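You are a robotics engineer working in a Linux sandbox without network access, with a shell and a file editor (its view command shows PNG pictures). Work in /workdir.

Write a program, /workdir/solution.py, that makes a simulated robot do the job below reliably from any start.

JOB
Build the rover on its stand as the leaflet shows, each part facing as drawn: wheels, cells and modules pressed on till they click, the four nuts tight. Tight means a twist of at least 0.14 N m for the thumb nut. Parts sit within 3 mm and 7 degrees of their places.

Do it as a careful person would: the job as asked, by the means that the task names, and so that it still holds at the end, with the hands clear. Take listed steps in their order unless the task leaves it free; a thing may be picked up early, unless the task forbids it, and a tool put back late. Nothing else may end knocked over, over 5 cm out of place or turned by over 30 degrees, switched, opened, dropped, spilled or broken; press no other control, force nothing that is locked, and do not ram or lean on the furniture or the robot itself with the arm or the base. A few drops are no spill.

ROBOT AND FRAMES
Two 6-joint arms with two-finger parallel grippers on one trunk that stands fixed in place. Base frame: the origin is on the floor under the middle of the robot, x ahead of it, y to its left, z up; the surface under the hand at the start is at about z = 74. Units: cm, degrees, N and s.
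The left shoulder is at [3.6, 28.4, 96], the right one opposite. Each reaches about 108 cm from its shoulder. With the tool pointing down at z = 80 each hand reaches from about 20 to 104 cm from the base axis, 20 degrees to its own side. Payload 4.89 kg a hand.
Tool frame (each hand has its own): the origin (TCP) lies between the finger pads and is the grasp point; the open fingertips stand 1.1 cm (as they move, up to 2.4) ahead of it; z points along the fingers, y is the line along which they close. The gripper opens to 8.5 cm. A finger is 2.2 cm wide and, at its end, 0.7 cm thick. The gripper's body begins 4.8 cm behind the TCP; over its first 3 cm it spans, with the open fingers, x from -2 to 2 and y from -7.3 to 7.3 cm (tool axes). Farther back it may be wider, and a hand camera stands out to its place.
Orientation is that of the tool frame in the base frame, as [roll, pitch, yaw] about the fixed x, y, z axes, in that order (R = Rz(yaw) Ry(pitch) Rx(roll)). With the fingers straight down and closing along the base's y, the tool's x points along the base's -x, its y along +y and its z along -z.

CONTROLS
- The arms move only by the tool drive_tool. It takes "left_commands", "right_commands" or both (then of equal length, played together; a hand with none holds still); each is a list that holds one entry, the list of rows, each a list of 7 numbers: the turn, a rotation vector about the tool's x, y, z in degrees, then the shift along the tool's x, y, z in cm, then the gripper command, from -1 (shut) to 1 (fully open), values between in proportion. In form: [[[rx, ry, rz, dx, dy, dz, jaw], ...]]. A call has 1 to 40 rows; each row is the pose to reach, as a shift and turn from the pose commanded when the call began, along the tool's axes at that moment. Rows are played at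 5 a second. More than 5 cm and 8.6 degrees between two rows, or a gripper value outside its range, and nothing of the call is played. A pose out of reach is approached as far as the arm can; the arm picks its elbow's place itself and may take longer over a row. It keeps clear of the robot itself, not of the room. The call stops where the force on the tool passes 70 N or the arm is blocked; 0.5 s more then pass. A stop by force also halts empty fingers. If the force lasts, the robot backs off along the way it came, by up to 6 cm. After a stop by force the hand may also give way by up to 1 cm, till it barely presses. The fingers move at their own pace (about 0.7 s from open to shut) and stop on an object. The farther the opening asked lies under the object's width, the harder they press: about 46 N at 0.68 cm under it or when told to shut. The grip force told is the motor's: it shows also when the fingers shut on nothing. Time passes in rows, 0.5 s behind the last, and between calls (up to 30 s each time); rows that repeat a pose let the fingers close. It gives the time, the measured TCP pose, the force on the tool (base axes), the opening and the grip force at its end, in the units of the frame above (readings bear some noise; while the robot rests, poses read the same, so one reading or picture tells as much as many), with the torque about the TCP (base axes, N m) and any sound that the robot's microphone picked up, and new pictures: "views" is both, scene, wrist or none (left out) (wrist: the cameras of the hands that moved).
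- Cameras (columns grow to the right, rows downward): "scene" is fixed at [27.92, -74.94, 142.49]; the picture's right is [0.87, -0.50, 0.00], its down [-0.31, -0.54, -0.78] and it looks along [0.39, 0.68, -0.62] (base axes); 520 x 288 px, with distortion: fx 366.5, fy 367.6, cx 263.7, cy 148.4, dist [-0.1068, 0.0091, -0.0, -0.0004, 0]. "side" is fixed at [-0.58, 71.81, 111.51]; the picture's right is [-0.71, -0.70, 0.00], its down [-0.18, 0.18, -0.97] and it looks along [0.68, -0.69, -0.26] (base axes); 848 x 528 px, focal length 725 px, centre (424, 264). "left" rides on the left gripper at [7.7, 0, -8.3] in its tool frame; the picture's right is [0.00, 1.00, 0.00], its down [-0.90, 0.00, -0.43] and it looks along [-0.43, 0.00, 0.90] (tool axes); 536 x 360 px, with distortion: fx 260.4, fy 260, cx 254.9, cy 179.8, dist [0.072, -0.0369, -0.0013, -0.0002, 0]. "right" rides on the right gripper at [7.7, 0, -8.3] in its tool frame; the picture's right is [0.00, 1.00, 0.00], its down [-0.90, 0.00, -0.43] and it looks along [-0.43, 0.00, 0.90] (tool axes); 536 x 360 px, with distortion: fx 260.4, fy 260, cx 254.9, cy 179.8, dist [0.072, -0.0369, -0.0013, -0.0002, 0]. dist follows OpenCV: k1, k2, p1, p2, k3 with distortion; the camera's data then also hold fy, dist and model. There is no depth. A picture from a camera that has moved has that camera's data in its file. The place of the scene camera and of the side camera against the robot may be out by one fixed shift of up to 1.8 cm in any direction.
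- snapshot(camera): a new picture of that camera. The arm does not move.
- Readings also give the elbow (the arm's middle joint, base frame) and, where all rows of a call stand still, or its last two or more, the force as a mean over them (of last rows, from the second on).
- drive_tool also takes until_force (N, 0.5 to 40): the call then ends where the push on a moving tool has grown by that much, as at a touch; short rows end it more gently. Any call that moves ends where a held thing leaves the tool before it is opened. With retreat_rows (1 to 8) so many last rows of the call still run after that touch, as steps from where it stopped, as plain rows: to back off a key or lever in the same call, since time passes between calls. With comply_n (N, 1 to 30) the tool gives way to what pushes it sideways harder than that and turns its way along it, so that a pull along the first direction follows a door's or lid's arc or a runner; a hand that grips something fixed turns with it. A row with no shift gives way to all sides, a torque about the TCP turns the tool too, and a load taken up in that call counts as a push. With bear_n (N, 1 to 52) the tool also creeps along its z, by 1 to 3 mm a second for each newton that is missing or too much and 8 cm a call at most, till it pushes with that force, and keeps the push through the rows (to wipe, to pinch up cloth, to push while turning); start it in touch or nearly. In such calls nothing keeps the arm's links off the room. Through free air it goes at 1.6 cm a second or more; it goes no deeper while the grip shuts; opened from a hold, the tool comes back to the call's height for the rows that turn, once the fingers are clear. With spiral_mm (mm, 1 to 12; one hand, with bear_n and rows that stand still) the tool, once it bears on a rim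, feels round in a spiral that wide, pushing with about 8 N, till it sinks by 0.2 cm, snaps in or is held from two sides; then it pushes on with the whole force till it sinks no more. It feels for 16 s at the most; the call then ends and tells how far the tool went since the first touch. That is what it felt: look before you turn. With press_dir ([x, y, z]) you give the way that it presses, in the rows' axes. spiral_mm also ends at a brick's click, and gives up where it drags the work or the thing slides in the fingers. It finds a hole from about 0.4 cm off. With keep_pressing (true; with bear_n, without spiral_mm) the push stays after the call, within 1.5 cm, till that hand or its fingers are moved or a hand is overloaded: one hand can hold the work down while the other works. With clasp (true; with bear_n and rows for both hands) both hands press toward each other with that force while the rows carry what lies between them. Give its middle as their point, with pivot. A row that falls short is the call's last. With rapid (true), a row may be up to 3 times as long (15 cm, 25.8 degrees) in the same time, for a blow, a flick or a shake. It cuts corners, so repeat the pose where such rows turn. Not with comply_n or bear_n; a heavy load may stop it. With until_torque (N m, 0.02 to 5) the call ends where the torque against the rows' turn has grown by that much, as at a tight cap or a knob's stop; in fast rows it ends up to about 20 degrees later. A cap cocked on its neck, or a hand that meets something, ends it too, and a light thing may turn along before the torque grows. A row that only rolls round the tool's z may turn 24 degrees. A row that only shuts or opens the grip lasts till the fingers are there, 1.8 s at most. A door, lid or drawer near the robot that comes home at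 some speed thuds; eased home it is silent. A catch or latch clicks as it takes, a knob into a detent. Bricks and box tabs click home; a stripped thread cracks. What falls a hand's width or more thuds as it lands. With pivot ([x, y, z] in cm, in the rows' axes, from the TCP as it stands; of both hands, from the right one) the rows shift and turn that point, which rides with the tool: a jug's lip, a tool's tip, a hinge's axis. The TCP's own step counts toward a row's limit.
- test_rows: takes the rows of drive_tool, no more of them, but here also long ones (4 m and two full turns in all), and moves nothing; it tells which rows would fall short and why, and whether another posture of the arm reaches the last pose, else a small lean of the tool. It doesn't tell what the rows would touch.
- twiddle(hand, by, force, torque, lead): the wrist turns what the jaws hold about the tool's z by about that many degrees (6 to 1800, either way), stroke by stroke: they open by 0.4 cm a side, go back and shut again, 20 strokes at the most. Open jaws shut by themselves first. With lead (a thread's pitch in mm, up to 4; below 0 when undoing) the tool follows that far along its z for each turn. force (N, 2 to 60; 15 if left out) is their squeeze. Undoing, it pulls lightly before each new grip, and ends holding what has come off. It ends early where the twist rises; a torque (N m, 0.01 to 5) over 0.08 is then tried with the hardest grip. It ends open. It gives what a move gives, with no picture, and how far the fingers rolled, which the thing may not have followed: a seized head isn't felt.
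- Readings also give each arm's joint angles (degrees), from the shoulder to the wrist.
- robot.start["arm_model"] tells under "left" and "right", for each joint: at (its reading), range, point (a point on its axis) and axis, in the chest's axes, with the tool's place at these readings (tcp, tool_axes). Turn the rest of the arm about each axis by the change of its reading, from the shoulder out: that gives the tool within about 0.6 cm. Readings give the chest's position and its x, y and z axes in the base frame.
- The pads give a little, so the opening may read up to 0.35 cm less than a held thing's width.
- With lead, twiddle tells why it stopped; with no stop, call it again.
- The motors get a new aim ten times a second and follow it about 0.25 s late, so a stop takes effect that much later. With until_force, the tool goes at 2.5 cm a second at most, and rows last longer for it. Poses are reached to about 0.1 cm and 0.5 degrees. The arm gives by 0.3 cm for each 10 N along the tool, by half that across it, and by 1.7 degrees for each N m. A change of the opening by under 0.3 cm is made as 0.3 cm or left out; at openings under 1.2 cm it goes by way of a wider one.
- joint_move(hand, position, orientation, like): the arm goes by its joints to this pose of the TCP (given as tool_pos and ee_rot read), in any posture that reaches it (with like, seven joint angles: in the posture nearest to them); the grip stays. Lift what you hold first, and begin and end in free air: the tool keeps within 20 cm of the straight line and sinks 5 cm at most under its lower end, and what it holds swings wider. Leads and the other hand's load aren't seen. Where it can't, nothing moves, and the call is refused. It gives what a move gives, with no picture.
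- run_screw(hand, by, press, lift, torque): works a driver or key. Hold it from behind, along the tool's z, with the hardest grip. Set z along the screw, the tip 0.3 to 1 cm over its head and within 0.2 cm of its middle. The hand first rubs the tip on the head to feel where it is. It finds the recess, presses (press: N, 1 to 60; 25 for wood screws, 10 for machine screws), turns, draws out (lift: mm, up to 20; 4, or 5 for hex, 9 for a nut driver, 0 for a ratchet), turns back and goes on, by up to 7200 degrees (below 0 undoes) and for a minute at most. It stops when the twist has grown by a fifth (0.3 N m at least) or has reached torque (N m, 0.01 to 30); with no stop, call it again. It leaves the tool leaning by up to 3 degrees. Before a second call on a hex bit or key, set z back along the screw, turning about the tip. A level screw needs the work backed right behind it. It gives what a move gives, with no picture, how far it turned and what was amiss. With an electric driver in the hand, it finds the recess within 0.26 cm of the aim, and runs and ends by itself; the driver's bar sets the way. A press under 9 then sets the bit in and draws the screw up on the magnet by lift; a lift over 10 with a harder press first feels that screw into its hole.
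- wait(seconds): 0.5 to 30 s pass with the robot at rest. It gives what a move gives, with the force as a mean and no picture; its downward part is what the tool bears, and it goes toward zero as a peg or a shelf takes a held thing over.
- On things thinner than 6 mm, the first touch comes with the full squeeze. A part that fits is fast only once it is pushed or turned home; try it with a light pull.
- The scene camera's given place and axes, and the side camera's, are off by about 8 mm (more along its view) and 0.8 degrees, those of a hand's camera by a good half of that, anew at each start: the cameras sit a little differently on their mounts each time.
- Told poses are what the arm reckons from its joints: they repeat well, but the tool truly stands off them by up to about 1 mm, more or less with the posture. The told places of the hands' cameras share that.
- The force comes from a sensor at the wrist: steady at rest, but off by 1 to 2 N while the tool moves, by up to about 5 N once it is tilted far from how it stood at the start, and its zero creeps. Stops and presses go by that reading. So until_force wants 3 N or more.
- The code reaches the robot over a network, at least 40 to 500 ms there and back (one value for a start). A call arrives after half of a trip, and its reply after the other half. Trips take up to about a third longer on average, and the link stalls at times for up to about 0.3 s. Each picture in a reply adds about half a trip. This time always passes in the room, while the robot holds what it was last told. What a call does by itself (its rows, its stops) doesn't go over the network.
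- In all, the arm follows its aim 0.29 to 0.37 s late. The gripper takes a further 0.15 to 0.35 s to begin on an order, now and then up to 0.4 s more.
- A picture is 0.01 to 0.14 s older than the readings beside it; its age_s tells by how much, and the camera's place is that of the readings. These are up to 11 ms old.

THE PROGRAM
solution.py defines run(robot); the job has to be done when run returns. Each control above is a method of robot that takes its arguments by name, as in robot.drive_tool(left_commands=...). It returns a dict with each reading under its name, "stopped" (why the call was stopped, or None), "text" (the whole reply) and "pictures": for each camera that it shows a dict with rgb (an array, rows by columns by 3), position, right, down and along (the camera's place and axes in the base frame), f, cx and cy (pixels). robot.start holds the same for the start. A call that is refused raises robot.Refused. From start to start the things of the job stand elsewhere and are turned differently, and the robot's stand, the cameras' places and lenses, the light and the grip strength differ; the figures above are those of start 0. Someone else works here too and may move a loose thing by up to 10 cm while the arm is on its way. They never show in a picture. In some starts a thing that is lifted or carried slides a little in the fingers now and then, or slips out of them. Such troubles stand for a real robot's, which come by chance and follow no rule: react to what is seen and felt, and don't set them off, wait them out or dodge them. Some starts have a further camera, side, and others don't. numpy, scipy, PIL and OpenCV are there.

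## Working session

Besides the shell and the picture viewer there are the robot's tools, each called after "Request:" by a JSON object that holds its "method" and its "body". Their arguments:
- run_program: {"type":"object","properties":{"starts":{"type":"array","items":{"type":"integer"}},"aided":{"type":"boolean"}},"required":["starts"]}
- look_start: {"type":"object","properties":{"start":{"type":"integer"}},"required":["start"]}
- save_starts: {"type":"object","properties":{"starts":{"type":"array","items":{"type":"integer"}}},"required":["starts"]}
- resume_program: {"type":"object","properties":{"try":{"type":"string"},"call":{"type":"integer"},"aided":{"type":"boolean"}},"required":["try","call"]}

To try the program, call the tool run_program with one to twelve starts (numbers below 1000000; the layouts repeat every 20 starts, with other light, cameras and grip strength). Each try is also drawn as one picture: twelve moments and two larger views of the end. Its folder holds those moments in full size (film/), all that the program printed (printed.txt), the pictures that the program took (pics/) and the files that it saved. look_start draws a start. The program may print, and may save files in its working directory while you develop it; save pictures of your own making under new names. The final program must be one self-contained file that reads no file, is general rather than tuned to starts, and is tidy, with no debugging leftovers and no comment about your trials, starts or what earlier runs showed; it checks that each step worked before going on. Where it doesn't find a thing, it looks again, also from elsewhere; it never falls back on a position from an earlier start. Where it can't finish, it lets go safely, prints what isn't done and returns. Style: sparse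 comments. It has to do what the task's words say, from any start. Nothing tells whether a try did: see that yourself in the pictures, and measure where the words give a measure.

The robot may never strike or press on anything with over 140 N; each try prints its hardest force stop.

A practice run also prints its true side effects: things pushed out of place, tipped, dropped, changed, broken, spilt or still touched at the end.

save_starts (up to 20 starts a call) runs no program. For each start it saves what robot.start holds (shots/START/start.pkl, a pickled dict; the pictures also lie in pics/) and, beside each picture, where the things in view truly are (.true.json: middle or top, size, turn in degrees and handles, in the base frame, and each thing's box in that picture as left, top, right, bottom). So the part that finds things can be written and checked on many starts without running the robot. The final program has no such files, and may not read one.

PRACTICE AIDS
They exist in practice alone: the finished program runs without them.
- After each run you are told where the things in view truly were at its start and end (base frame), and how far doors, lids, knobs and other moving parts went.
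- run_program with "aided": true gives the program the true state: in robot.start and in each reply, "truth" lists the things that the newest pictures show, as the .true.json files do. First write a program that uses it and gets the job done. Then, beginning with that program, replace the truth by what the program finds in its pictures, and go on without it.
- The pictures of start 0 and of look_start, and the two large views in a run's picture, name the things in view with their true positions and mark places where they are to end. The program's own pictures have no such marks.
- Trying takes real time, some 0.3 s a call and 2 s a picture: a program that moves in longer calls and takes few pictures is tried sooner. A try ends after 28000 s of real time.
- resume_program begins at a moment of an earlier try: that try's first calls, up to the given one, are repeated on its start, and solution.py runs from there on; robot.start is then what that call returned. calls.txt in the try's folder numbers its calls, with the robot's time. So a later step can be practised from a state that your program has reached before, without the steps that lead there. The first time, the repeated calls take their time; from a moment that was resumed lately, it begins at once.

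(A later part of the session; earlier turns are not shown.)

```bash
cd /workdir && ls && wc -l src/*.py && ls runs 2>/dev/null | tail -20
```

```text
dev
pics
runs
shots
solution.py
src
start0
   233 src/a_geometry.py
    24 src/b_colours.py
   202 src/c_models.py
   172 src/d_vision.py
   209 src/e_search.py
   264 src/f_world.py
   179 src/g_arm.py
   325 src/h_plan.py
   176 src/i_moves.py
   392 src/j_build.py
  2176 total
022_start25
022_start26
022_start27
022_start36
022_start37
022_start38
022_start39
023_start25
024_start40
024_start45
024_start46
024_start48
024_start49
024_start50
024_start51
024_start52
024_start53
024_start54
024_start55
024_start58
```

```bash
cd /workdir && cat src/g_arm.py src/i_moves.py
```

```text
# ---------------------------------------------------------------- arms

DOWN = frame(np.diag([-1.0, 1.0, -1.0]))
CAMERA = frame(np.c_[Y, unit(np.array([-0.9, 0, -0.43])), unit(np.array([-0.43, 0, 0.9]))], (7.7, 0, -8.3))
WIDE = 8.5
SETTLING = inverse(stiffness(0.2, 0.05))


class Setback(Exception):
    """A step did not go as planned."""


def wrap(degrees):
    return (degrees + 180) % 360 - 180


def lean_and_heading(pose):
    lean = swing(-Z, pose[:3, 2])
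    level = lean[:3, :3].T @ pose[:3, 1]
    return Rotation.from_matrix(lean[:3, :3]).as_rotvec(), np.degrees(np.arctan2(-level[0], level[1]))


def camera_aimed(target, distance, heading, tilt):
    """The tool pose whose camera looks at the target, tilted from straight down toward the heading."""
    tool = spin(Z, heading) @ spin(Y, 25.5 - tilt) @ DOWN
    camera = tool @ CAMERA
    return moved(tool, np.asarray(target) - distance * camera[:3, 2] - camera[:3, 3])


class Hand:
    """One arm: its reach, its moves and its camera."""

    def __init__(self, robot, name):
        self.robot, self.name, self.reply = robot, name, robot.start
        self.side = 1 if name == 'left' else -1
        self.mount, self.stand = np.eye(4), None
        self.park = moved(DOWN, (42, 58 * self.side, 108))
        self.aim, self.doubt, self.jaw = self.pose, SETTLING.copy(), min(WIDE, self.opening)
        self.tare, self.clicked = np.zeros(3), False
        model = robot.start['arm_model'][name]
        chest = frame(np.array(robot.start['chest axes']).T, robot.start['chest position'])
        points, axes = apply(chest, model['point']), np.array(model['axis']) @ chest[:3, :3].T
        self.base, tool = points[0], self.pose
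        self.wrist = (tool[:3, 3] - points[5]) @ tool[:3, 2]
        wrist = tool[:3, 3] - self.wrist * tool[:3, 2]
        self.offset = (wrist - self.base) @ axes[1]
        self.knuckle = np.linalg.norm(np.cross(wrist - points[4], axes[1]))
        self.links = [np.linalg.norm(np.cross(points[b] - points[a], axes[1])) for a, b in ((1, 3), (3, 4))]
        self.roll_sense, self.roll_zero = np.sign(axes[6] @ tool[:3, 2]), 0.0
        self.roll_zero = model['at'][6] - self.posture(tool)[1]

    def read(self, what):
        return np.array(self.reply[f'{self.name}_{what}'], float)

    @property
    def pose(self):
        return frame(Rotation.from_euler('xyz', self.read('ee_rot'), degrees=True).as_matrix(), self.read('tool_pos'))

    @property
    def opening(self):
        return float(self.read('opening'))

    @property
    def parked(self):
        return gap(self.aim, self.park)[0] < 1

    @property
    def force(self):
        return self.read('force') - self.tare

    def posture(self, tool):
        """For one tool pose or many: slack in the reach, the last joint's angle, and points along the wrist and forearm."""
        wrist = tool[..., :3, 3] - self.wrist * tool[..., :3, 2]
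        flat = (wrist - self.base)[..., :2]
        distance = np.maximum(np.linalg.norm(flat, axis=-1), abs(self.offset) + 0.1)
        heading = np.arctan2(flat[..., 1], flat[..., 0]) - np.arcsin(self.offset / distance)
        across = np.stack([-np.sin(heading), np.cos(heading), 0 * heading], -1)
        ahead = unit(np.cross(tool[..., :3, 2], across))
        knuckle = wrist - self.knuckle * ahead
        chord = knuckle - self.offset * across - self.base
        length, (upper, fore) = np.linalg.norm(chord, axis=-1, keepdims=True), self.links
        along = (length ** 2 + upper ** 2 - fore ** 2) / (2 * length)
        elbow = self.base + unit(chord) * along + np.cross(unit(chord), across) * np.sqrt(np.maximum(upper ** 2 - along ** 2, 0))
        roll = np.degrees(np.arctan2((ahead * -tool[..., :3, 1]).sum(-1), (ahead * tool[..., :3, 0]).sum(-1)))
        links = np.concatenate([np.linspace(wrist, knuckle - 2 * ahead, 3), np.linspace(knuckle, self.base + chord, 3),
                                np.linspace(self.base + chord, elbow, 5)])
        slack = np.minimum(upper + fore - 1.0 - length[..., 0], distance - 24)
        return slack, wrap(self.roll_zero + self.roll_sense * roll), links

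    def reaches(self, tool):
        slack, roll, _ = self.posture(tool)
        return (slack > 0) & (np.abs(roll) < 166)

    def line(self, start, end, step=4.5):
        """Poses from start to end, turning the way round that the last joint allows."""
        (lean, heading), (last_lean, last_heading) = lean_and_heading(start), lean_and_heading(end)
        turn = wrap(last_heading - heading)
        for turn in (turn, turn - 360 * np.sign(turn)):
            swept = np.hypot(turn, np.degrees(np.linalg.norm(last_lean - lean)))
            count = int(np.ceil(max(gap(start, end)[0] / step, swept / min(7.5, 4 * step), 1)))
            poses = [frame(Rotation.from_rotvec(lean + t * (last_lean - lean)).as_matrix(), start[:3, 3] + t * (end - start)[:3, 3])
                     @ spin(Z, heading + t * turn) @ DOWN for t in np.arange(1, count + 1) / count]
            if np.abs(np.diff(self.posture(np.array([start] + poses))[1])).max() < 90:
                break
        return poses

    def call(self, control, **arguments):
        try:
            self.reply = getattr(self.robot, control)(**arguments)
        except self.robot.Refused as refusal:
            raise Setback(f'a call was refused: {refusal}') from None
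        self.clicked |= bool(re.search('heard:.*(snap|click)', self.reply['text']))
        return self.reply['stopped']

    def play(self, poses, jaw=None, **options):
        """Drives through the poses; returns whether a touch ended that, as until_force asks."""
        if jaw is not None:
            self.jaw = jaw
        command = float(np.clip(self.jaw / WIDE * 2 - 1, -1, 1))
        while poses:
            rows = []
            for pose in poses[:40]:
                twist = twist_between(np.eye(4), inverse(self.aim) @ pose)
                if rows and np.linalg.norm(twist[:3]) > 2.7:
                    break
                rows.append([*np.degrees(twist[:3]).tolist(), *twist[3:].tolist(), command])
            stopped = self.call('drive_tool', **{f'{self.name}_commands': [rows]}, **options)
            played, poses = poses[:len(rows)], poses[len(rows):]
            if 'as was asked' not in stopped if stopped else 'out of reach' in self.reply['text']:
                self.forget_aim()
                raise Setback(f'the {self.name} hand {(stopped or "falls short").split(";")[0]}')
            if stopped:
                passed = [twisted(a, t * twist_between(a, b)) for a, b in zip([self.aim] + played, played) for t in np.linspace(0, 1, 9)]
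                played = [min(passed, key=lambda pose: np.dot(gap(pose, self.pose), (1, 0.1)))]
                self.doubt += SETTLING
            lever = np.eye(6)
            lever[3:, :3] = np.cross((played[-1] - self.aim)[:3, 3], np.eye(3))
            self.aim, self.doubt = played[-1], lever @ self.doubt @ lever.T + SETTLING / 200
            if stopped:
                return True
        return False

    def forget_aim(self):
        self.aim, self.doubt = self.pose, 4 * SETTLING

    def follow(self, poses, **options):
        """Plays poses through free air. Rows count from the commanded pose, which isn't told: the readings correct its estimate."""
        touched = self.play(poses + poses[-1:], **options)
        if not touched:
            distance, turn = gap(self.aim, self.pose)
            if distance > 0.5 or turn > 2:
                self.doubt += inverse(stiffness(turn + 0.1, distance + 0.1))
            gain = self.doubt @ inverse(self.doubt + SETTLING)
            self.aim, self.doubt = twisted(self.aim, gain @ twist_between(self.aim, self.pose)), self.doubt - gain @ self.doubt
        return touched

    def go(self, *waypoints, step=4.5, **options):
        legs = zip((self.aim, *waypoints), waypoints)
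        return self.follow([pose for start, end in legs for pose in self.line(start, end, step)], **options)

    def push(self, end, step=0.15, **options):
        """A slow move that may touch."""
        self.play(self.line(self.aim, end, step) + [end] * 2, **options)
        if 'leant on' in self.reply['text']:
            raise Setback(f'the {self.name} arm touches something')

    def grip(self, jaw):
        self.play([self.aim] * 4, jaw)
        return self.opening

    def ease(self, out):
        """Takes the push off."""
        self.push(shift(out * ((self.pose - self.aim)[:3, 3] @ out)) @ self.aim, step=0.4)

    def look(self):
        picture = self.robot.snapshot(camera=self.name)['pictures'][self.name]
        return View(picture, self.mount, self.pose, self.opening)


# ---------------------------------------------------------------- looking and moving about

PLATE = CHASSIS[(CHASSIS.material == MATERIALS.index('red')) & (CHASSIS.centre[:, 2] < FLOOR)]
TURNS = (0, 80, -80, 40, -40, 120, -120, 160, -160)


def spot_chassis(view):
    """The stand's rough pose from the largest red patch, or None."""
    red = (LIKELIHOOD[:, MATERIALS.index('red')] > np.maximum(LIKELIHOOD_BEST - 0.1, 0))[colour_bins(view)]
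    count, labels, stats, _ = cv2.connectedComponentsWithStats(cv2.morphologyEx(red.astype(np.uint8), cv2.MORPH_CLOSE, np.ones((7, 7))))
    if count < 2 or stats[1:, 4].max() < 1500:
        return None
    rays, eye = view.rays(np.argwhere(labels == 1 + stats[1:, 4].argmax())[:, ::-1]), view.pose[:3, 3]
    spots = (eye + rays * (TABLE + FLOOR - eye[2]) / rays[:, 2:])[:, :2]
    middle, sides, turn = cv2.minAreaRect(spots.astype(np.float32))
    if not (10.5 < min(sides) < 15 and 17 < max(sides) < 23):
        return None
    return shift(*middle, TABLE) @ spin(Z, (turn + (0 if sides[0] > sides[1] else 90) + 90) % 180 - 90)


class Worker:
    """The two hands at the bench: looks, travels and parks."""

    def __init__(self, robot):
        self.hands = [Hand(robot, name) for name in HANDS]
        self.bench = None

    def settle_in(self):
        """Finds the stand, corrects the cameras' mounts on it and maps the table."""
        for hand in self.hands:
            hand.go(hand.park, jaw=WIDE)
        stand = None
        for hand, x, y in ((self.hands[0], 50, 8), (self.hands[0], 45, 24), (self.hands[1], 50, -8), (self.hands[1], 45, -24)):
            if stand is None:
                self.park_other(hand)
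                hand.go(moved(DOWN, (x, y, 108)))
                stand = spot_chassis(hand.look())
        if stand is None:
            raise Setback('the chassis is not in sight')
        views, belief = [], stiffness((0.1, 0.1, 5), (2, 2, 0.1))
        for hand in self.hands:
            self.park_other(hand)
            own = []
            for distance, heading, tilt in ((27, 0, 18), (26, 40, 25), (27, -40, 12), (26, -50, 35), (24, -90, 30)):
                pose = camera_aimed(apply(stand, (0, 0, 3)), distance, hand.side * heading, tilt)
                if hand.reaches(pose):
                    hand.go(pose)
                    own.append(hand.look())
            for x, y in ((-11, 16), (-11, 40)):
                pose = camera_aimed(apply(stand, (x, hand.side * y, 0)), 33, 0, 15)
                if hand.reaches(pose):
                    hand.go(pose)
                    own.append(hand.look())
            rough = fit(PLATE, stand, own[:-2], [], belief, ROUGH, True)[0]
            hand.stand, support = fit(Shape.union([CHASSIS, TRAYS]), rough, own, [], belief, FINE, True, stand)
            if support < 0.3:
                raise Setback('the chassis does not look as in the leaflet')
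            stand, views = hand.stand, views + own
        self.bench = Bench(twisted(stand, twist_between(stand, self.hands[0].stand) / 2), views)
        views += self.sweep(((13, 18), (13, 42)), 0)
        self.bench.rim = find_rim(views)
        self.bench.update(views)

    def sweep(self, places, heading):
        """Pictures of the table at these places to both sides of the stand."""
        views = []
        for hand in sorted(self.hands, key=lambda hand: gap(hand.aim, hand.park)[0], reverse=True):
            room = Room(self.bench)
            for x, y in places:
                poses = (camera_aimed(apply(self.bench.stand, (x, hand.side * y, 0)), 33, hand.side * heading, tilt) for tilt in (15, 25, 35))
                pose = next((pose for pose in poses if room.admits(hand, pose) and room.clearance(pose, WIDE) > 1.5), None)
                if pose is not None:
                    self.travel(hand, pose, jaw=WIDE)
                    views.append(hand.look())
        return views

    def look_round(self, point):
        """Pictures of the table round a point, from several sides."""
        room, views = Room(self.bench), []
        target = np.r_[point[:2], TABLE + 2]
        for hand in sorted(self.hands, key=lambda hand: -hand.side * point[1]):
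            for heading in (0, 75, -75, 140, -140) if len(views) < 2 else ():
                poses = (camera_aimed(target, distance, heading, tilt) for distance in (26, 32) for tilt in (30, 15))
                pose = next((pose for pose in poses if room.admits(hand, pose) and room.clearance(pose, WIDE) > 1.5), None)
                if pose is not None and len(views) < 4:
                    self.travel(hand, pose, jaw=WIDE)
                    views.append(hand.look())
        return views

    def park_other(self, hand):
        for other in self.hands:
            if other is not hand and not other.parked:
                if self.bench is None:
                    other.go(moved(other.aim, (*other.aim[:2, 3], other.park[2, 3])), other.park)
                else:
                    self.move(other, other.park)

    def path(self, hand, end, opening=WIDE, load=None):
        """Poses that lead to the end by way of a height at which all is clear; load: points held, in the tool's frame."""
        room, start = Room(self.bench, staying=[other for other in self.hands if other is not hand and not other.parked]), hand.aim
        load = np.zeros((0, 3)) if load is None else load[::len(load) // 150 + 1]
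        lowest = np.vstack([fingers(round(opening, 2), None)[1], HAND_SKIN, load])

        def clear(tool):
            return (apply(tool, lowest)[:, 2].min() > TABLE + 6.5 * margin and room.clearance(tool, opening) > margin
                    and (not len(load) or room.room_for(apply(tool, load)) > margin) and room.admits(hand, tool))

        def over(pose):
            lifted = (shift(0, 0, rise) @ pose for rise in np.arange(0, 14, 1.5))
            return next((pose for pose in lifted if clear(pose)), None)

        for margin in (1, 0.4):
            first, last = over(start), over(end)
            for pull, rise in itertools.product((0, 8, 16), (0, 2.5, 5, 8, 12, 17, 23)) if first is not None and last is not None else ():
                height = min(first[2, 3], last[2, 3]) + rise
                vias = [first, *(shift(-pull, 0, max(0, height - pose[2, 3])) @ pose for pose in (first, last)), last]
                across = [pose for a, b in zip(vias, vias[1:]) if not np.allclose(a, b) for pose in hand.line(a, b)]
                if all(clear(pose) for pose in across):
                    return hand.line(start, first) + across + hand.line(last, end)
        raise Setback('there is no clear way')

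    def move(self, hand, end, jaw=None, load=None):
        for _ in range(2):
            hand.follow(self.path(hand, end, max(hand.opening, jaw or 0), load), jaw=jaw)
            if gap(hand.pose, end)[0] < 0.8:
                return
        raise Setback(f'the {hand.name} hand falls short')

    def travel(self, hand, end, jaw=None, load=None):
        self.park_other(hand)
        self.move(hand, end, jaw, load)

    def viewpoint(self, hand, part, heading, tilts, least_share):
        """A tool pose for a close picture that shows at least that share of the part, or None."""
        room, scenery = Room(self.bench), Shape.union(self.bench.scenery(part))
        probes = part.skin[::len(part.kind.skin) // 30]
        for distance, tilt in itertools.product((17.5, 20, 23, 27), tilts):
            pose = camera_aimed(part.middle + 0.4 * Z, distance + max(0, part.kind.radius - 5), heading, tilt)
            eye = apply(pose, CAMERA[:3, 3])
            if room.admits(hand, pose) and pose[2, 3] > TABLE + 8.2 and room.clearance(pose, WIDE) > 1.2:
                depth = np.minimum(part.shape.cast(eye, unit(probes - eye))[0], np.linalg.norm(probes - eye, axis=1))
                if np.mean(scenery.cast(eye, unit(probes - eye))[0] > depth) >= least_share:
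                    return pose
        return None

    def close_look(self, hand, part, heading):
        """Close pictures of a part from two sides, the last about at the heading."""
        chosen, views = [], []
        for least_share, turn in itertools.product((0.75, 0.4, 0), TURNS):
            if len(chosen) < 2 and all(abs(wrap(turn - other)) > (65 if least_share else 30) for other, _ in chosen):
                pose = self.viewpoint(hand, part, heading + turn, (25, 15, 35), least_share)
                if pose is not None:
                    chosen.append((turn, pose))
        if not chosen:
            raise Setback(f'the {part.kind.name} is out of sight')
        for _, pose in sorted(chosen, key=lambda option: -abs(option[0])):
            self.travel(hand, pose, jaw=WIDE)
            views.append(hand.look())
        return views

    def find_hub(self, hand, wheel, views):
        """Adds a slanting view of the wheel's face, and turns its pose round if the hub is on the other side."""
        axis, heading = wheel.pose[:3, 1], lean_and_heading(hand.aim)[1]
        for least_share, turn, tilt in itertools.product((0.75, 0.4), TURNS, (50, 40)):
            facing = unit(camera_aimed(0 * Z, 1, heading + turn, tilt)[:3, :3] @ CAMERA[:3, 2]) @ axis
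            pose = self.viewpoint(hand, wheel, heading + turn, (tilt,), least_share) if 0.68 < abs(facing) < 0.87 else None
            if pose is not None:
                self.travel(hand, pose)
                view = hand.look()
                self.bench.sharpen(wheel, [*views, view])
                if bore_shows(wheel.pose, view) != (facing > 0):
                    wheel.pose = wheel.pose @ spin(Z, 180)
                return [*views, view]
        return views
```

```bash
cd /workdir && cat src/h_plan.py
```

```text
# ---------------------------------------------------------------- planning

TRAYS_SKIN = TRAYS.skin(0.4)
TRAYS_SKIN = TRAYS_SKIN[TRAYS_SKIN[:, 2] > 0.1]
HAND_SKIN = HAND_BODY.skin(2.5)
LINK_ROOM = np.array([8, 8, 7.5, 8, 9, 10.5, 10.5, 9, 9, 9, 11])
PLAY = 0.45
SHUT = 0.3
HOVER = 1.0
REGRIP = 1.5


def near_box(points, low, high):
    for k in (2, 0, 1):
        points = points[(points[:, k] > low[k]) & (points[:, k] < high[k])]
    return points


@functools.cache
def fingers(opening, closed):
    shape = finger_shape(opening, closed)
    return shape, shape.points(np.arange(len(shape)).repeat(8), np.tile(list(itertools.product((-1, 1), repeat=3)), (len(shape), 1)))


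def outline(hand, tool, opening):
    """Points on a hand in this pose and round the links of its arm."""
    links = hand.posture(tool)[2][:, None] + (LINK_ROOM[:, None, None] - 2) * sphere(40)
    return np.vstack([apply(tool, np.vstack([HAND_SKIN, fingers(round(opening, 1), None)[1]])), *links])


class Room:
    """Points on everything that the hands keep clear of, with the arms that stay at the work."""

    def __init__(self, bench, without=(), staying=()):
        parts = [part for part in bench.built + bench.loose if part not in without]
        self.wall, self.failed = bench.rim[1][0], bench.failed
        self.points = np.vstack([apply(bench.stand, TRAYS_SKIN), bench.leaflet_skin, *(part.skin for part in parts),
                                 *(outline(hand, hand.aim, hand.opening) for hand in staying)])

    def tree(self):
        return cKDTree(self.points)

    def coarse_tree(self):
        return cKDTree(self.points[::7])

    def clearance(self, tool, opening, closed=None):
        """How much room the fingers have; the hand's body has to have half a centimetre more."""
        shape, corners = fingers(round(opening, 2), closed)
        local = apply(inverse(tool), self.points)
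        body = apply(tool, HAND_SKIN)
        gaps = [apply(tool, corners)[:, 2].min() - TABLE, body[:, 2].min() - TABLE - 0.5, self.wall - body[:, 0].max(), 2.0]
        for solid, points, extra in ((shape, near_box(local, (-3.5, -9.5, -8), (3.5, 9.5, 4.2)), 0),
                                     (HAND_BODY, near_box(local, (-8.5, -10, -33), (13, 10, -2.3)), 0.5)):
            if len(points):
                gaps.append(solid.distance(points).min() - extra)
        return min(gaps)

    def admits(self, hand, tool):
        """Whether the arm reaches the pose, or each of many, with its links clear."""
        slack, roll, links = hand.posture(tool)
        clear = (self.coarse_tree.query(links, distance_upper_bound=12)[0].T > LINK_ROOM).T
        clear &= (links[..., 2] > TABLE + 11) & (links[..., 0] < self.wall - 4) & (hand.side * links[..., 1] > -38)
        clear &= np.linalg.norm(links[..., :2] - hand.base[:2] * (1, -1), axis=-1) > 30
        return (slack > 0) & (np.abs(roll) < 162) & clear.all(0)

    def room_for(self, points):
        return min(self.tree.query(points, distance_upper_bound=5)[0].min(), 5)


@functools.cache
def grasps(kind):
    """Tool poses in the part's frame, with the width gripped and a cost for how little the pads cover."""
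    found = []
    for axis, width, middle, half in kind.grips:
        face = np.array(middle) + np.array(list(itertools.product(spaced(7, 1), repeat=3))) * half
        across = Z if axis is not Z else X
        for sign, degrees in itertools.product((1, -1), range(0, 1 if axis is kind.axis else 360, 15)):
            ahead = apply(spin(axis, degrees), -across)
            turn = np.c_[np.cross(sign * axis, ahead), sign * axis, ahead]
            extent = np.abs(ahead) @ half
            depths = [*np.arange(extent + 0.3, min(0.1, 0.7 - extent), -0.2 - extent / 10), *[0.17] * (kind.name == 'nut')]
            for depth, aside in itertools.product(depths, kind.asides):
                tool = frame(turn, middle + turn @ (aside, 0, depth - fingertip(width)))
                x, _, z = apply(inverse(tool), face).T
                cover = np.mean((np.abs(x) < 1.15) & (z < fingertip(width) - 0.15))
                own = apply(inverse(tool), kind.skin)
                if cover > 0.3 and fingers(width + 0.2, None)[0].distance(own).min() > 0 and own[:, 2].min() > -4.2:
                    cost = 2 * (1 - cover) ** 2 + 0.3 * abs(aside) + 0.1 * abs(depth - extent) + 2 * (width not in kind.firm_widths)
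                    found.append((tool, width, cost))
    return [np.array(column) for column in zip(*found)]


def way_out(tool):
    """Upward, but along the pads."""
    return unit(Z - tool[2, 1] * tool[:3, 1])


class Stop:
    """A place where a part lies or is to lie, with a cost for each hand, turn of the part and grasp.

    A cost is a lower bound until the grasp's clearance has been checked.
    """

    def __init__(self, place, room, hands):
        self.place, self.kind, self.room, self.hands = place, place.kind, room, hands
        poses, self.widths, _ = grasps(self.kind)
        self.tools = place.pose @ np.array(self.kind.same)[:, None] @ poses
        tilt = np.degrees(np.arccos(np.clip(-self.tools[..., 2, 2], -1, 1)))
        sideways = np.degrees(np.arcsin(np.abs(self.tools[..., 2, 1]).clip(0, 1)))
        usable = (tilt < place.most_tilt) & (sideways < 33) & (np.isin(self.widths, self.kind.firm_widths) | (place.host is None))
        for width in np.unique(self.widths):
            chosen = usable & (self.widths == width)
            corners = np.vstack([fingers(round(width + PLAY, 2), width)[1], HAND_SKIN[::3]])
            usable[chosen] = (self.tools[chosen][:, 2, :3] @ corners.T).min(1) + self.tools[chosen][:, 2, 3] > TABLE + 0.08
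        tools, leaning = self.tools[usable], (tilt / 100 + (tilt / 60) ** 2 + sideways / 25)[usable]
        for failed in room.failed:
            leaning += np.maximum(0, 1.5 - np.linalg.norm((tools - failed) * (2, 2, 2, 0.3), axis=(1, 2)))
        self.costs = np.full((len(hands), *usable.shape), np.inf)
        for costs, hand in zip(self.costs, hands):
            slack, roll, _ = hand.posture(tools)
            reached = room.admits(hand, tools) & hand.reaches(shift(0, 0, 9) @ tools)
            costs[usable] = np.where(reached, leaning + (roll / 200) ** 2 + np.maximum(0, 1 - slack / 6), np.inf)
        self.bounds, self.checked = self.costs.min(1), np.zeros(usable.shape, bool)

    def gap(self, tool, width, room):
        """The least clearance on the way in and out, beyond what is needed."""
        ways = [way_out(tool) * rise for rise in (0, 1.5, 4)] + [self.place.out * (self.place.depth + HOVER)] * (self.place.depth > 0)
        least = 2.0
        for way in ways:
            if least > 0:
                least = min(least, room.clearance(shift(way) @ tool, width + PLAY, width) - self.place.least_gap)
        return least

    def check(self, hand, grasp):
        """The tool's pose for the grasp if its cost stands; else None, with the cost brought up to date."""
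        same = self.costs[hand, :, grasp].argmin()
        if self.checked[same, grasp]:
            return self.tools[same, grasp]
        gap = self.gap(self.tools[same, grasp], self.widths[grasp], self.room)
        self.costs[:, same, grasp] += 4 * max(0, 0.27 - gap) if gap > 0 else np.inf
        self.checked[same, grasp] = True
        self.bounds[:, grasp] = self.costs[:, :, grasp].min(1)
        if self.checked.sum() > 1200:
            self.costs[:, ~self.checked] = np.inf
            self.bounds = self.costs.min(1)
        return None


class Hop:
    """One carry of a part: from stop to stop, with the hand, the tool's poses at both ends and the width gripped."""

    def __init__(self, cost=np.inf, source=None, target=None, hand=None, start=None, end=None, width=None):
        self.cost, self.source, self.target, self.hand, self.start, self.end, self.width = cost, source, target, hand, start, end, width


def best_hop(source, target):
    while True:
        bounds = grasps(source.kind)[2] + source.bounds + target.bounds
        hand, grasp = np.unravel_index(bounds.argmin(), bounds.shape)
        if bounds[hand, grasp] == np.inf:
            return Hop()
        end = target.check(hand, grasp)
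        start = None if end is None else source.check(hand, grasp)
        if start is not None:
            return Hop(bounds[hand, grasp], source, target, source.hands[hand], start, end, source.widths[grasp])


def best_chain(stops, ends):
    """The first hop of the cheapest chain from the first stop to one of the ends (indices)."""
    own, fees = np.tile(grasps(stops[0].kind)[2], 2), np.array([REGRIP + stop.place.cost for stop in stops])
    bounds, costs = np.array([stop.bounds.ravel() for stop in stops]), np.zeros((len(stops), len(stops)))
    chain, best, least = range(len(stops)), Hop(), np.inf
    for _ in range(150 if len(ends) else 0):
        bounds[chain] = [stops[i].bounds.ravel() for i in chain]
        for i in chain:
            costs[i] = costs[:, i] = (own + bounds[i] + bounds).min(1)
        totals, before = dijkstra(costs + fees, indices=0, return_predecessors=True)
        chain = [ends[totals[ends].argmin()]]
        if totals[chain[0]] >= least - 0.3:
            break
        while chain[0]:
            chain.insert(0, before[chain[0]])
        hops = [best_hop(stops[a], stops[b]) for a, b in zip(chain, chain[1:])]
        total = sum(hop.cost for hop in hops) + fees[chain[1:]].sum()
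        if total < least:
            best, least = hops[0], total
    return best


def open_space(bench, taken, points):
    """How far each point is, seen from above, from the taken ones, the wheels' places and the table's rim."""
    wheels = [step.seat(bench).skin for step in ORDER if step.kind.name == 'wheel']
    flat = points[..., :2]
    space = cKDTree(np.vstack([taken, *wheels])[::3, :2]).query(flat)[0]
    return np.minimum(space, np.minimum(flat - bench.rim[0], bench.rim[1] - flat).min(-1))


def free_spots(bench, part, room):
    """A few open places on the table, each with a cost."""
    grid = apply(bench.stand, list(itertools.product(np.arange(-17, 15, 1.5), np.arange(-44, 45, 1.5), [0])))
    space = open_space(bench, room.points, grid) - part.kind.radius
    costs = np.where(space > 1.2, 0.15 * np.maximum(0, 6 - space) + 0.01 * np.linalg.norm(grid - part.middle, axis=1), np.inf)
    spots = []
    while len(spots) < 4 and costs.min() < np.inf:
        spots.append((grid[costs.argmin()], costs.min()))
        costs[np.linalg.norm(grid - spots[-1][0], axis=1) < 18] = np.inf
    return spots


def layovers(bench, part, room, hands):
    """Stops where the part can be set down for a new grip: on the table, or in its slot of the holder."""
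    kind, places = part.kind, []
    for (spot, cost), rest, yaw in itertools.product(free_spots(bench, part, room), [*kind.steady, moved(part.pose, 0)], range(0, 360, 45)):
        pose = spin(Z, yaw) @ rest
        if not any(gap(place.pose, shift(spot))[0] < 8 and kind.turn_between(pose, place.pose) < 25 for place in places):
            pose = bench.ground.settle(kind, moved(pose, spot - apply(pose, kind.middle))[None])[0]
            # A nut that is turned over is let go just above the table, as the slanting fingers reach below it.
            turned = kind.name == 'nut' and abs(pose[2, 2] - part.pose[2, 2]) > 0.5
            places.append(Place(kind, shift(0, 0, 0.4 * turned) @ pose, cost=cost))
    for (rank, spot), yaw in itertools.product(enumerate(SLOTS.get(kind.name, [])), (0, 180)):
        slot = Place(kind, bench.stand @ placed(*spot, HOLDER_TOP, spin(Z, yaw)), PLUG, cost=0.3 + 0.5 * rank)
        if not slot.blockers(bench, part):
            places.append(slot)
    return [Stop(place, room, hands) for place in places if gap(place.pose, part.pose)[0] > 1 or kind.turn_between(place.pose, part.pose) > 30]


def route(bench, part, seat, hands, without=()):
    """The first hop of the best way for the part to its seat, or out of the way if there is no seat."""
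    room = Room(bench, [part, *without])
    source = Stop(Place(part.kind, part.pose), room, hands)
    if seat is None:
        stops = [source] + layovers(bench, part, room, hands)
        return best_chain(stops, [i for i, stop in enumerate(stops) if gap(stop.place.pose, part.pose)[0] > 6])
    target = Stop(seat, room, hands)
    hop = best_hop(source, target)
    if hop.cost < 3.6 or best_hop(source, source).cost + best_hop(target, target).cost == np.inf:
        return hop
    return best_chain([source, target] + layovers(bench, part, room, hands), [1])


def hemmed_in(bench, hands):
    """The loose parts that the fingers could hardly get at once the rover has grown beside them."""
    for part in bench.loose:
        if not part.stays_free and np.linalg.norm((part.middle - bench.stand[:3, 3])[:2]) < 21:
            stop = Stop(Place(part.kind, part.pose), Room(bench.outlook(part.kind)), hands)
            if best_hop(stop, stop).cost > 3.5:
                yield part
        part.stays_free = True


def plan(bench, parts, seat, hands, patience=2):
    """The part to move next toward getting one of the parts into the seat, and its hop; it may be one that is in the way."""
    blockers = [other for other in seat.blockers(bench) if other not in parts[:1] or len(parts) > 1] if seat else []
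    if any(other in parts for other in blockers):
        parts = [next(other for other in blockers if other in parts)]
        blockers.remove(parts[0])
    for part in parts if not blockers else ():
        hop = route(bench, part, seat, hands)
        if hop.cost < np.inf:
            return part, hop
    for part in parts if not blockers else ():
        hop = route(bench, part, seat, hands, bench.loose)
        for other in bench.loose if hop.cost < np.inf else ():
            alone = Room(bench, [rest for rest in bench.loose if rest is not other])
            if other is not part and min(hop.source.gap(hop.start, hop.width, alone), hop.target.gap(hop.end, hop.width, alone)) <= 0:
                blockers.append(other)
    return plan(bench, blockers, None, hands, patience - 1) if blockers and patience else (parts[0], Hop())


def pushes(bench, part, room):
    """The ways to push a part so that it has more room after, or room enough, each with its length and a cost."""
    skin = part.skin[::len(part.skin) // 250 + 1]
    taken = room.points[room.points[:, 2] > skin[:, 2].min() + 0.2]
    near = near_box(taken, skin.min(0) - (9, 9, 1), skin.max(0) + (9, 9, 0.1))
    headings, lengths = turns(Z, 24), np.arange(0, 9.1, 0.5)
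    moves = np.array(headings)[:, None, :3, 0] * lengths[:, None]
    for heading, along, space in zip(headings, moves, open_space(bench, taken, skin + moves[:, :, None]).min(-1).clip(0, 2.5)):
        gaps = np.minimum.accumulate([part.shape.distance(near - move).min(initial=1) for move in along])
        useful = (gaps > min(gaps[0], 0) - 0.15) & (lengths >= 2) & (space >= min(space[0] + 0.5, 2.5))
        costs = np.where(useful, 0.1 * lengths - space, np.inf)
        if useful.any():
            yield heading, lengths[costs.argmin()], costs.min(), space[0] == 2.5


def shove(bench, part, hands):
    """A push with shut fingers that gives the part more room; one that has room is pushed high up, to tip it."""
    room, skin, options = Room(bench, [part]), part.skin, []
    low, high, tips = skin[:, 2].min(), skin[:, 2].max(), fingers(SHUT, None)[0].skin(0.5)
    for heading, length, cost, tipping in pushes(bench, part, room):
        for turn, tilt, lift, aside in itertools.product(turns(Z, 4), (0, -25, 25, -45, 45, -62, 62), (0.2, 0.45, 0.7), (0, -0.5, 0.5, -1, 1)):
            height = low + lift * (high - low if tipping else min(high - low, 2.2))
            options.append((cost + abs(tilt) / 60 + abs(lift - tipping) + aside ** 2, heading, length, turn, tilt, height, aside))
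    for cost, heading, length, turn, tilt, height, aside in sorted(options, key=lambda option: option[0]):
        way, tool = heading[:3, 0], heading @ turn @ spin(Y, tilt) @ DOWN
        points = apply(tool, tips)
        tip = points[points[:, 2] < points[:, 2].min() + 0.01].mean(0)
        origin = np.r_[part.middle[:2], height] + aside * heading[:3, 1] - tip
        overlap = ((points + origin)[points[:, 2] + origin[2] < high] @ way).max() - (skin @ way).min()
        start = moved(tool, origin - (overlap + 0.3) * way)
        moves = [along * way for along in np.arange(0, length + 0.4, 0.5)] + [along * way + rise * Z for along in (0, length) for rise in (1.5, 4)]
        poses = np.array([shift(move) @ start for move in moves])
        if all(gap(start, failed)[0] > 1 for failed in bench.failed) and all(room.clearance(pose, SHUT) > 0.12 for pose in poses):
            for hand in sorted(hands, key=lambda hand: -hand.side * start[1, 3]):
                if room.admits(hand, poses).all():
                    return Hop(cost, hand=hand, start=start, end=shift((length + 0.3) * way) @ start)
    return Hop()


def brace(bench, hand, presser):
    """A pose in which the shut fingers touch the deck's far end, well away from the hand that presses; or None."""
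    deck = next(part for part in bench.built if part.kind.name == 'deck')
    room, other = Room(bench, [deck], [presser]), cKDTree(outline(presser, presser.aim, presser.opening))
    tips, options = fingers(SHUT, None)[1], []
    for (x, y), heading, tilt, turn in itertools.product(((5.5, 4.4), (8.3, 1.0)), (90, 65, 40), (15, 25, 35, 45), turns(Z, 8)):
        tool = moved(deck.pose, 0) @ spin(Z, hand.side * heading) @ spin(Y, tilt) @ DOWN @ turn
        points = apply(tool, tips)
        tool = moved(tool, apply(deck.pose, (x, hand.side * y, 0)) - points[points[:, 2] < points[:, 2].min() + 0.05].mean(0))
        if all(room.admits(hand, pose) and room.clearance(pose, SHUT) > 0.3 for pose in (tool, shift(0, 0, 4) @ tool)):
            apart = other.query(outline(hand, tool, SHUT))[0].min()
            options.append((tilt / 20 + (hand.posture(tool)[1] / 120) ** 2 - min(apart, 6), tool))
    return min(options, key=lambda option: option[0])[1] if options else None
```

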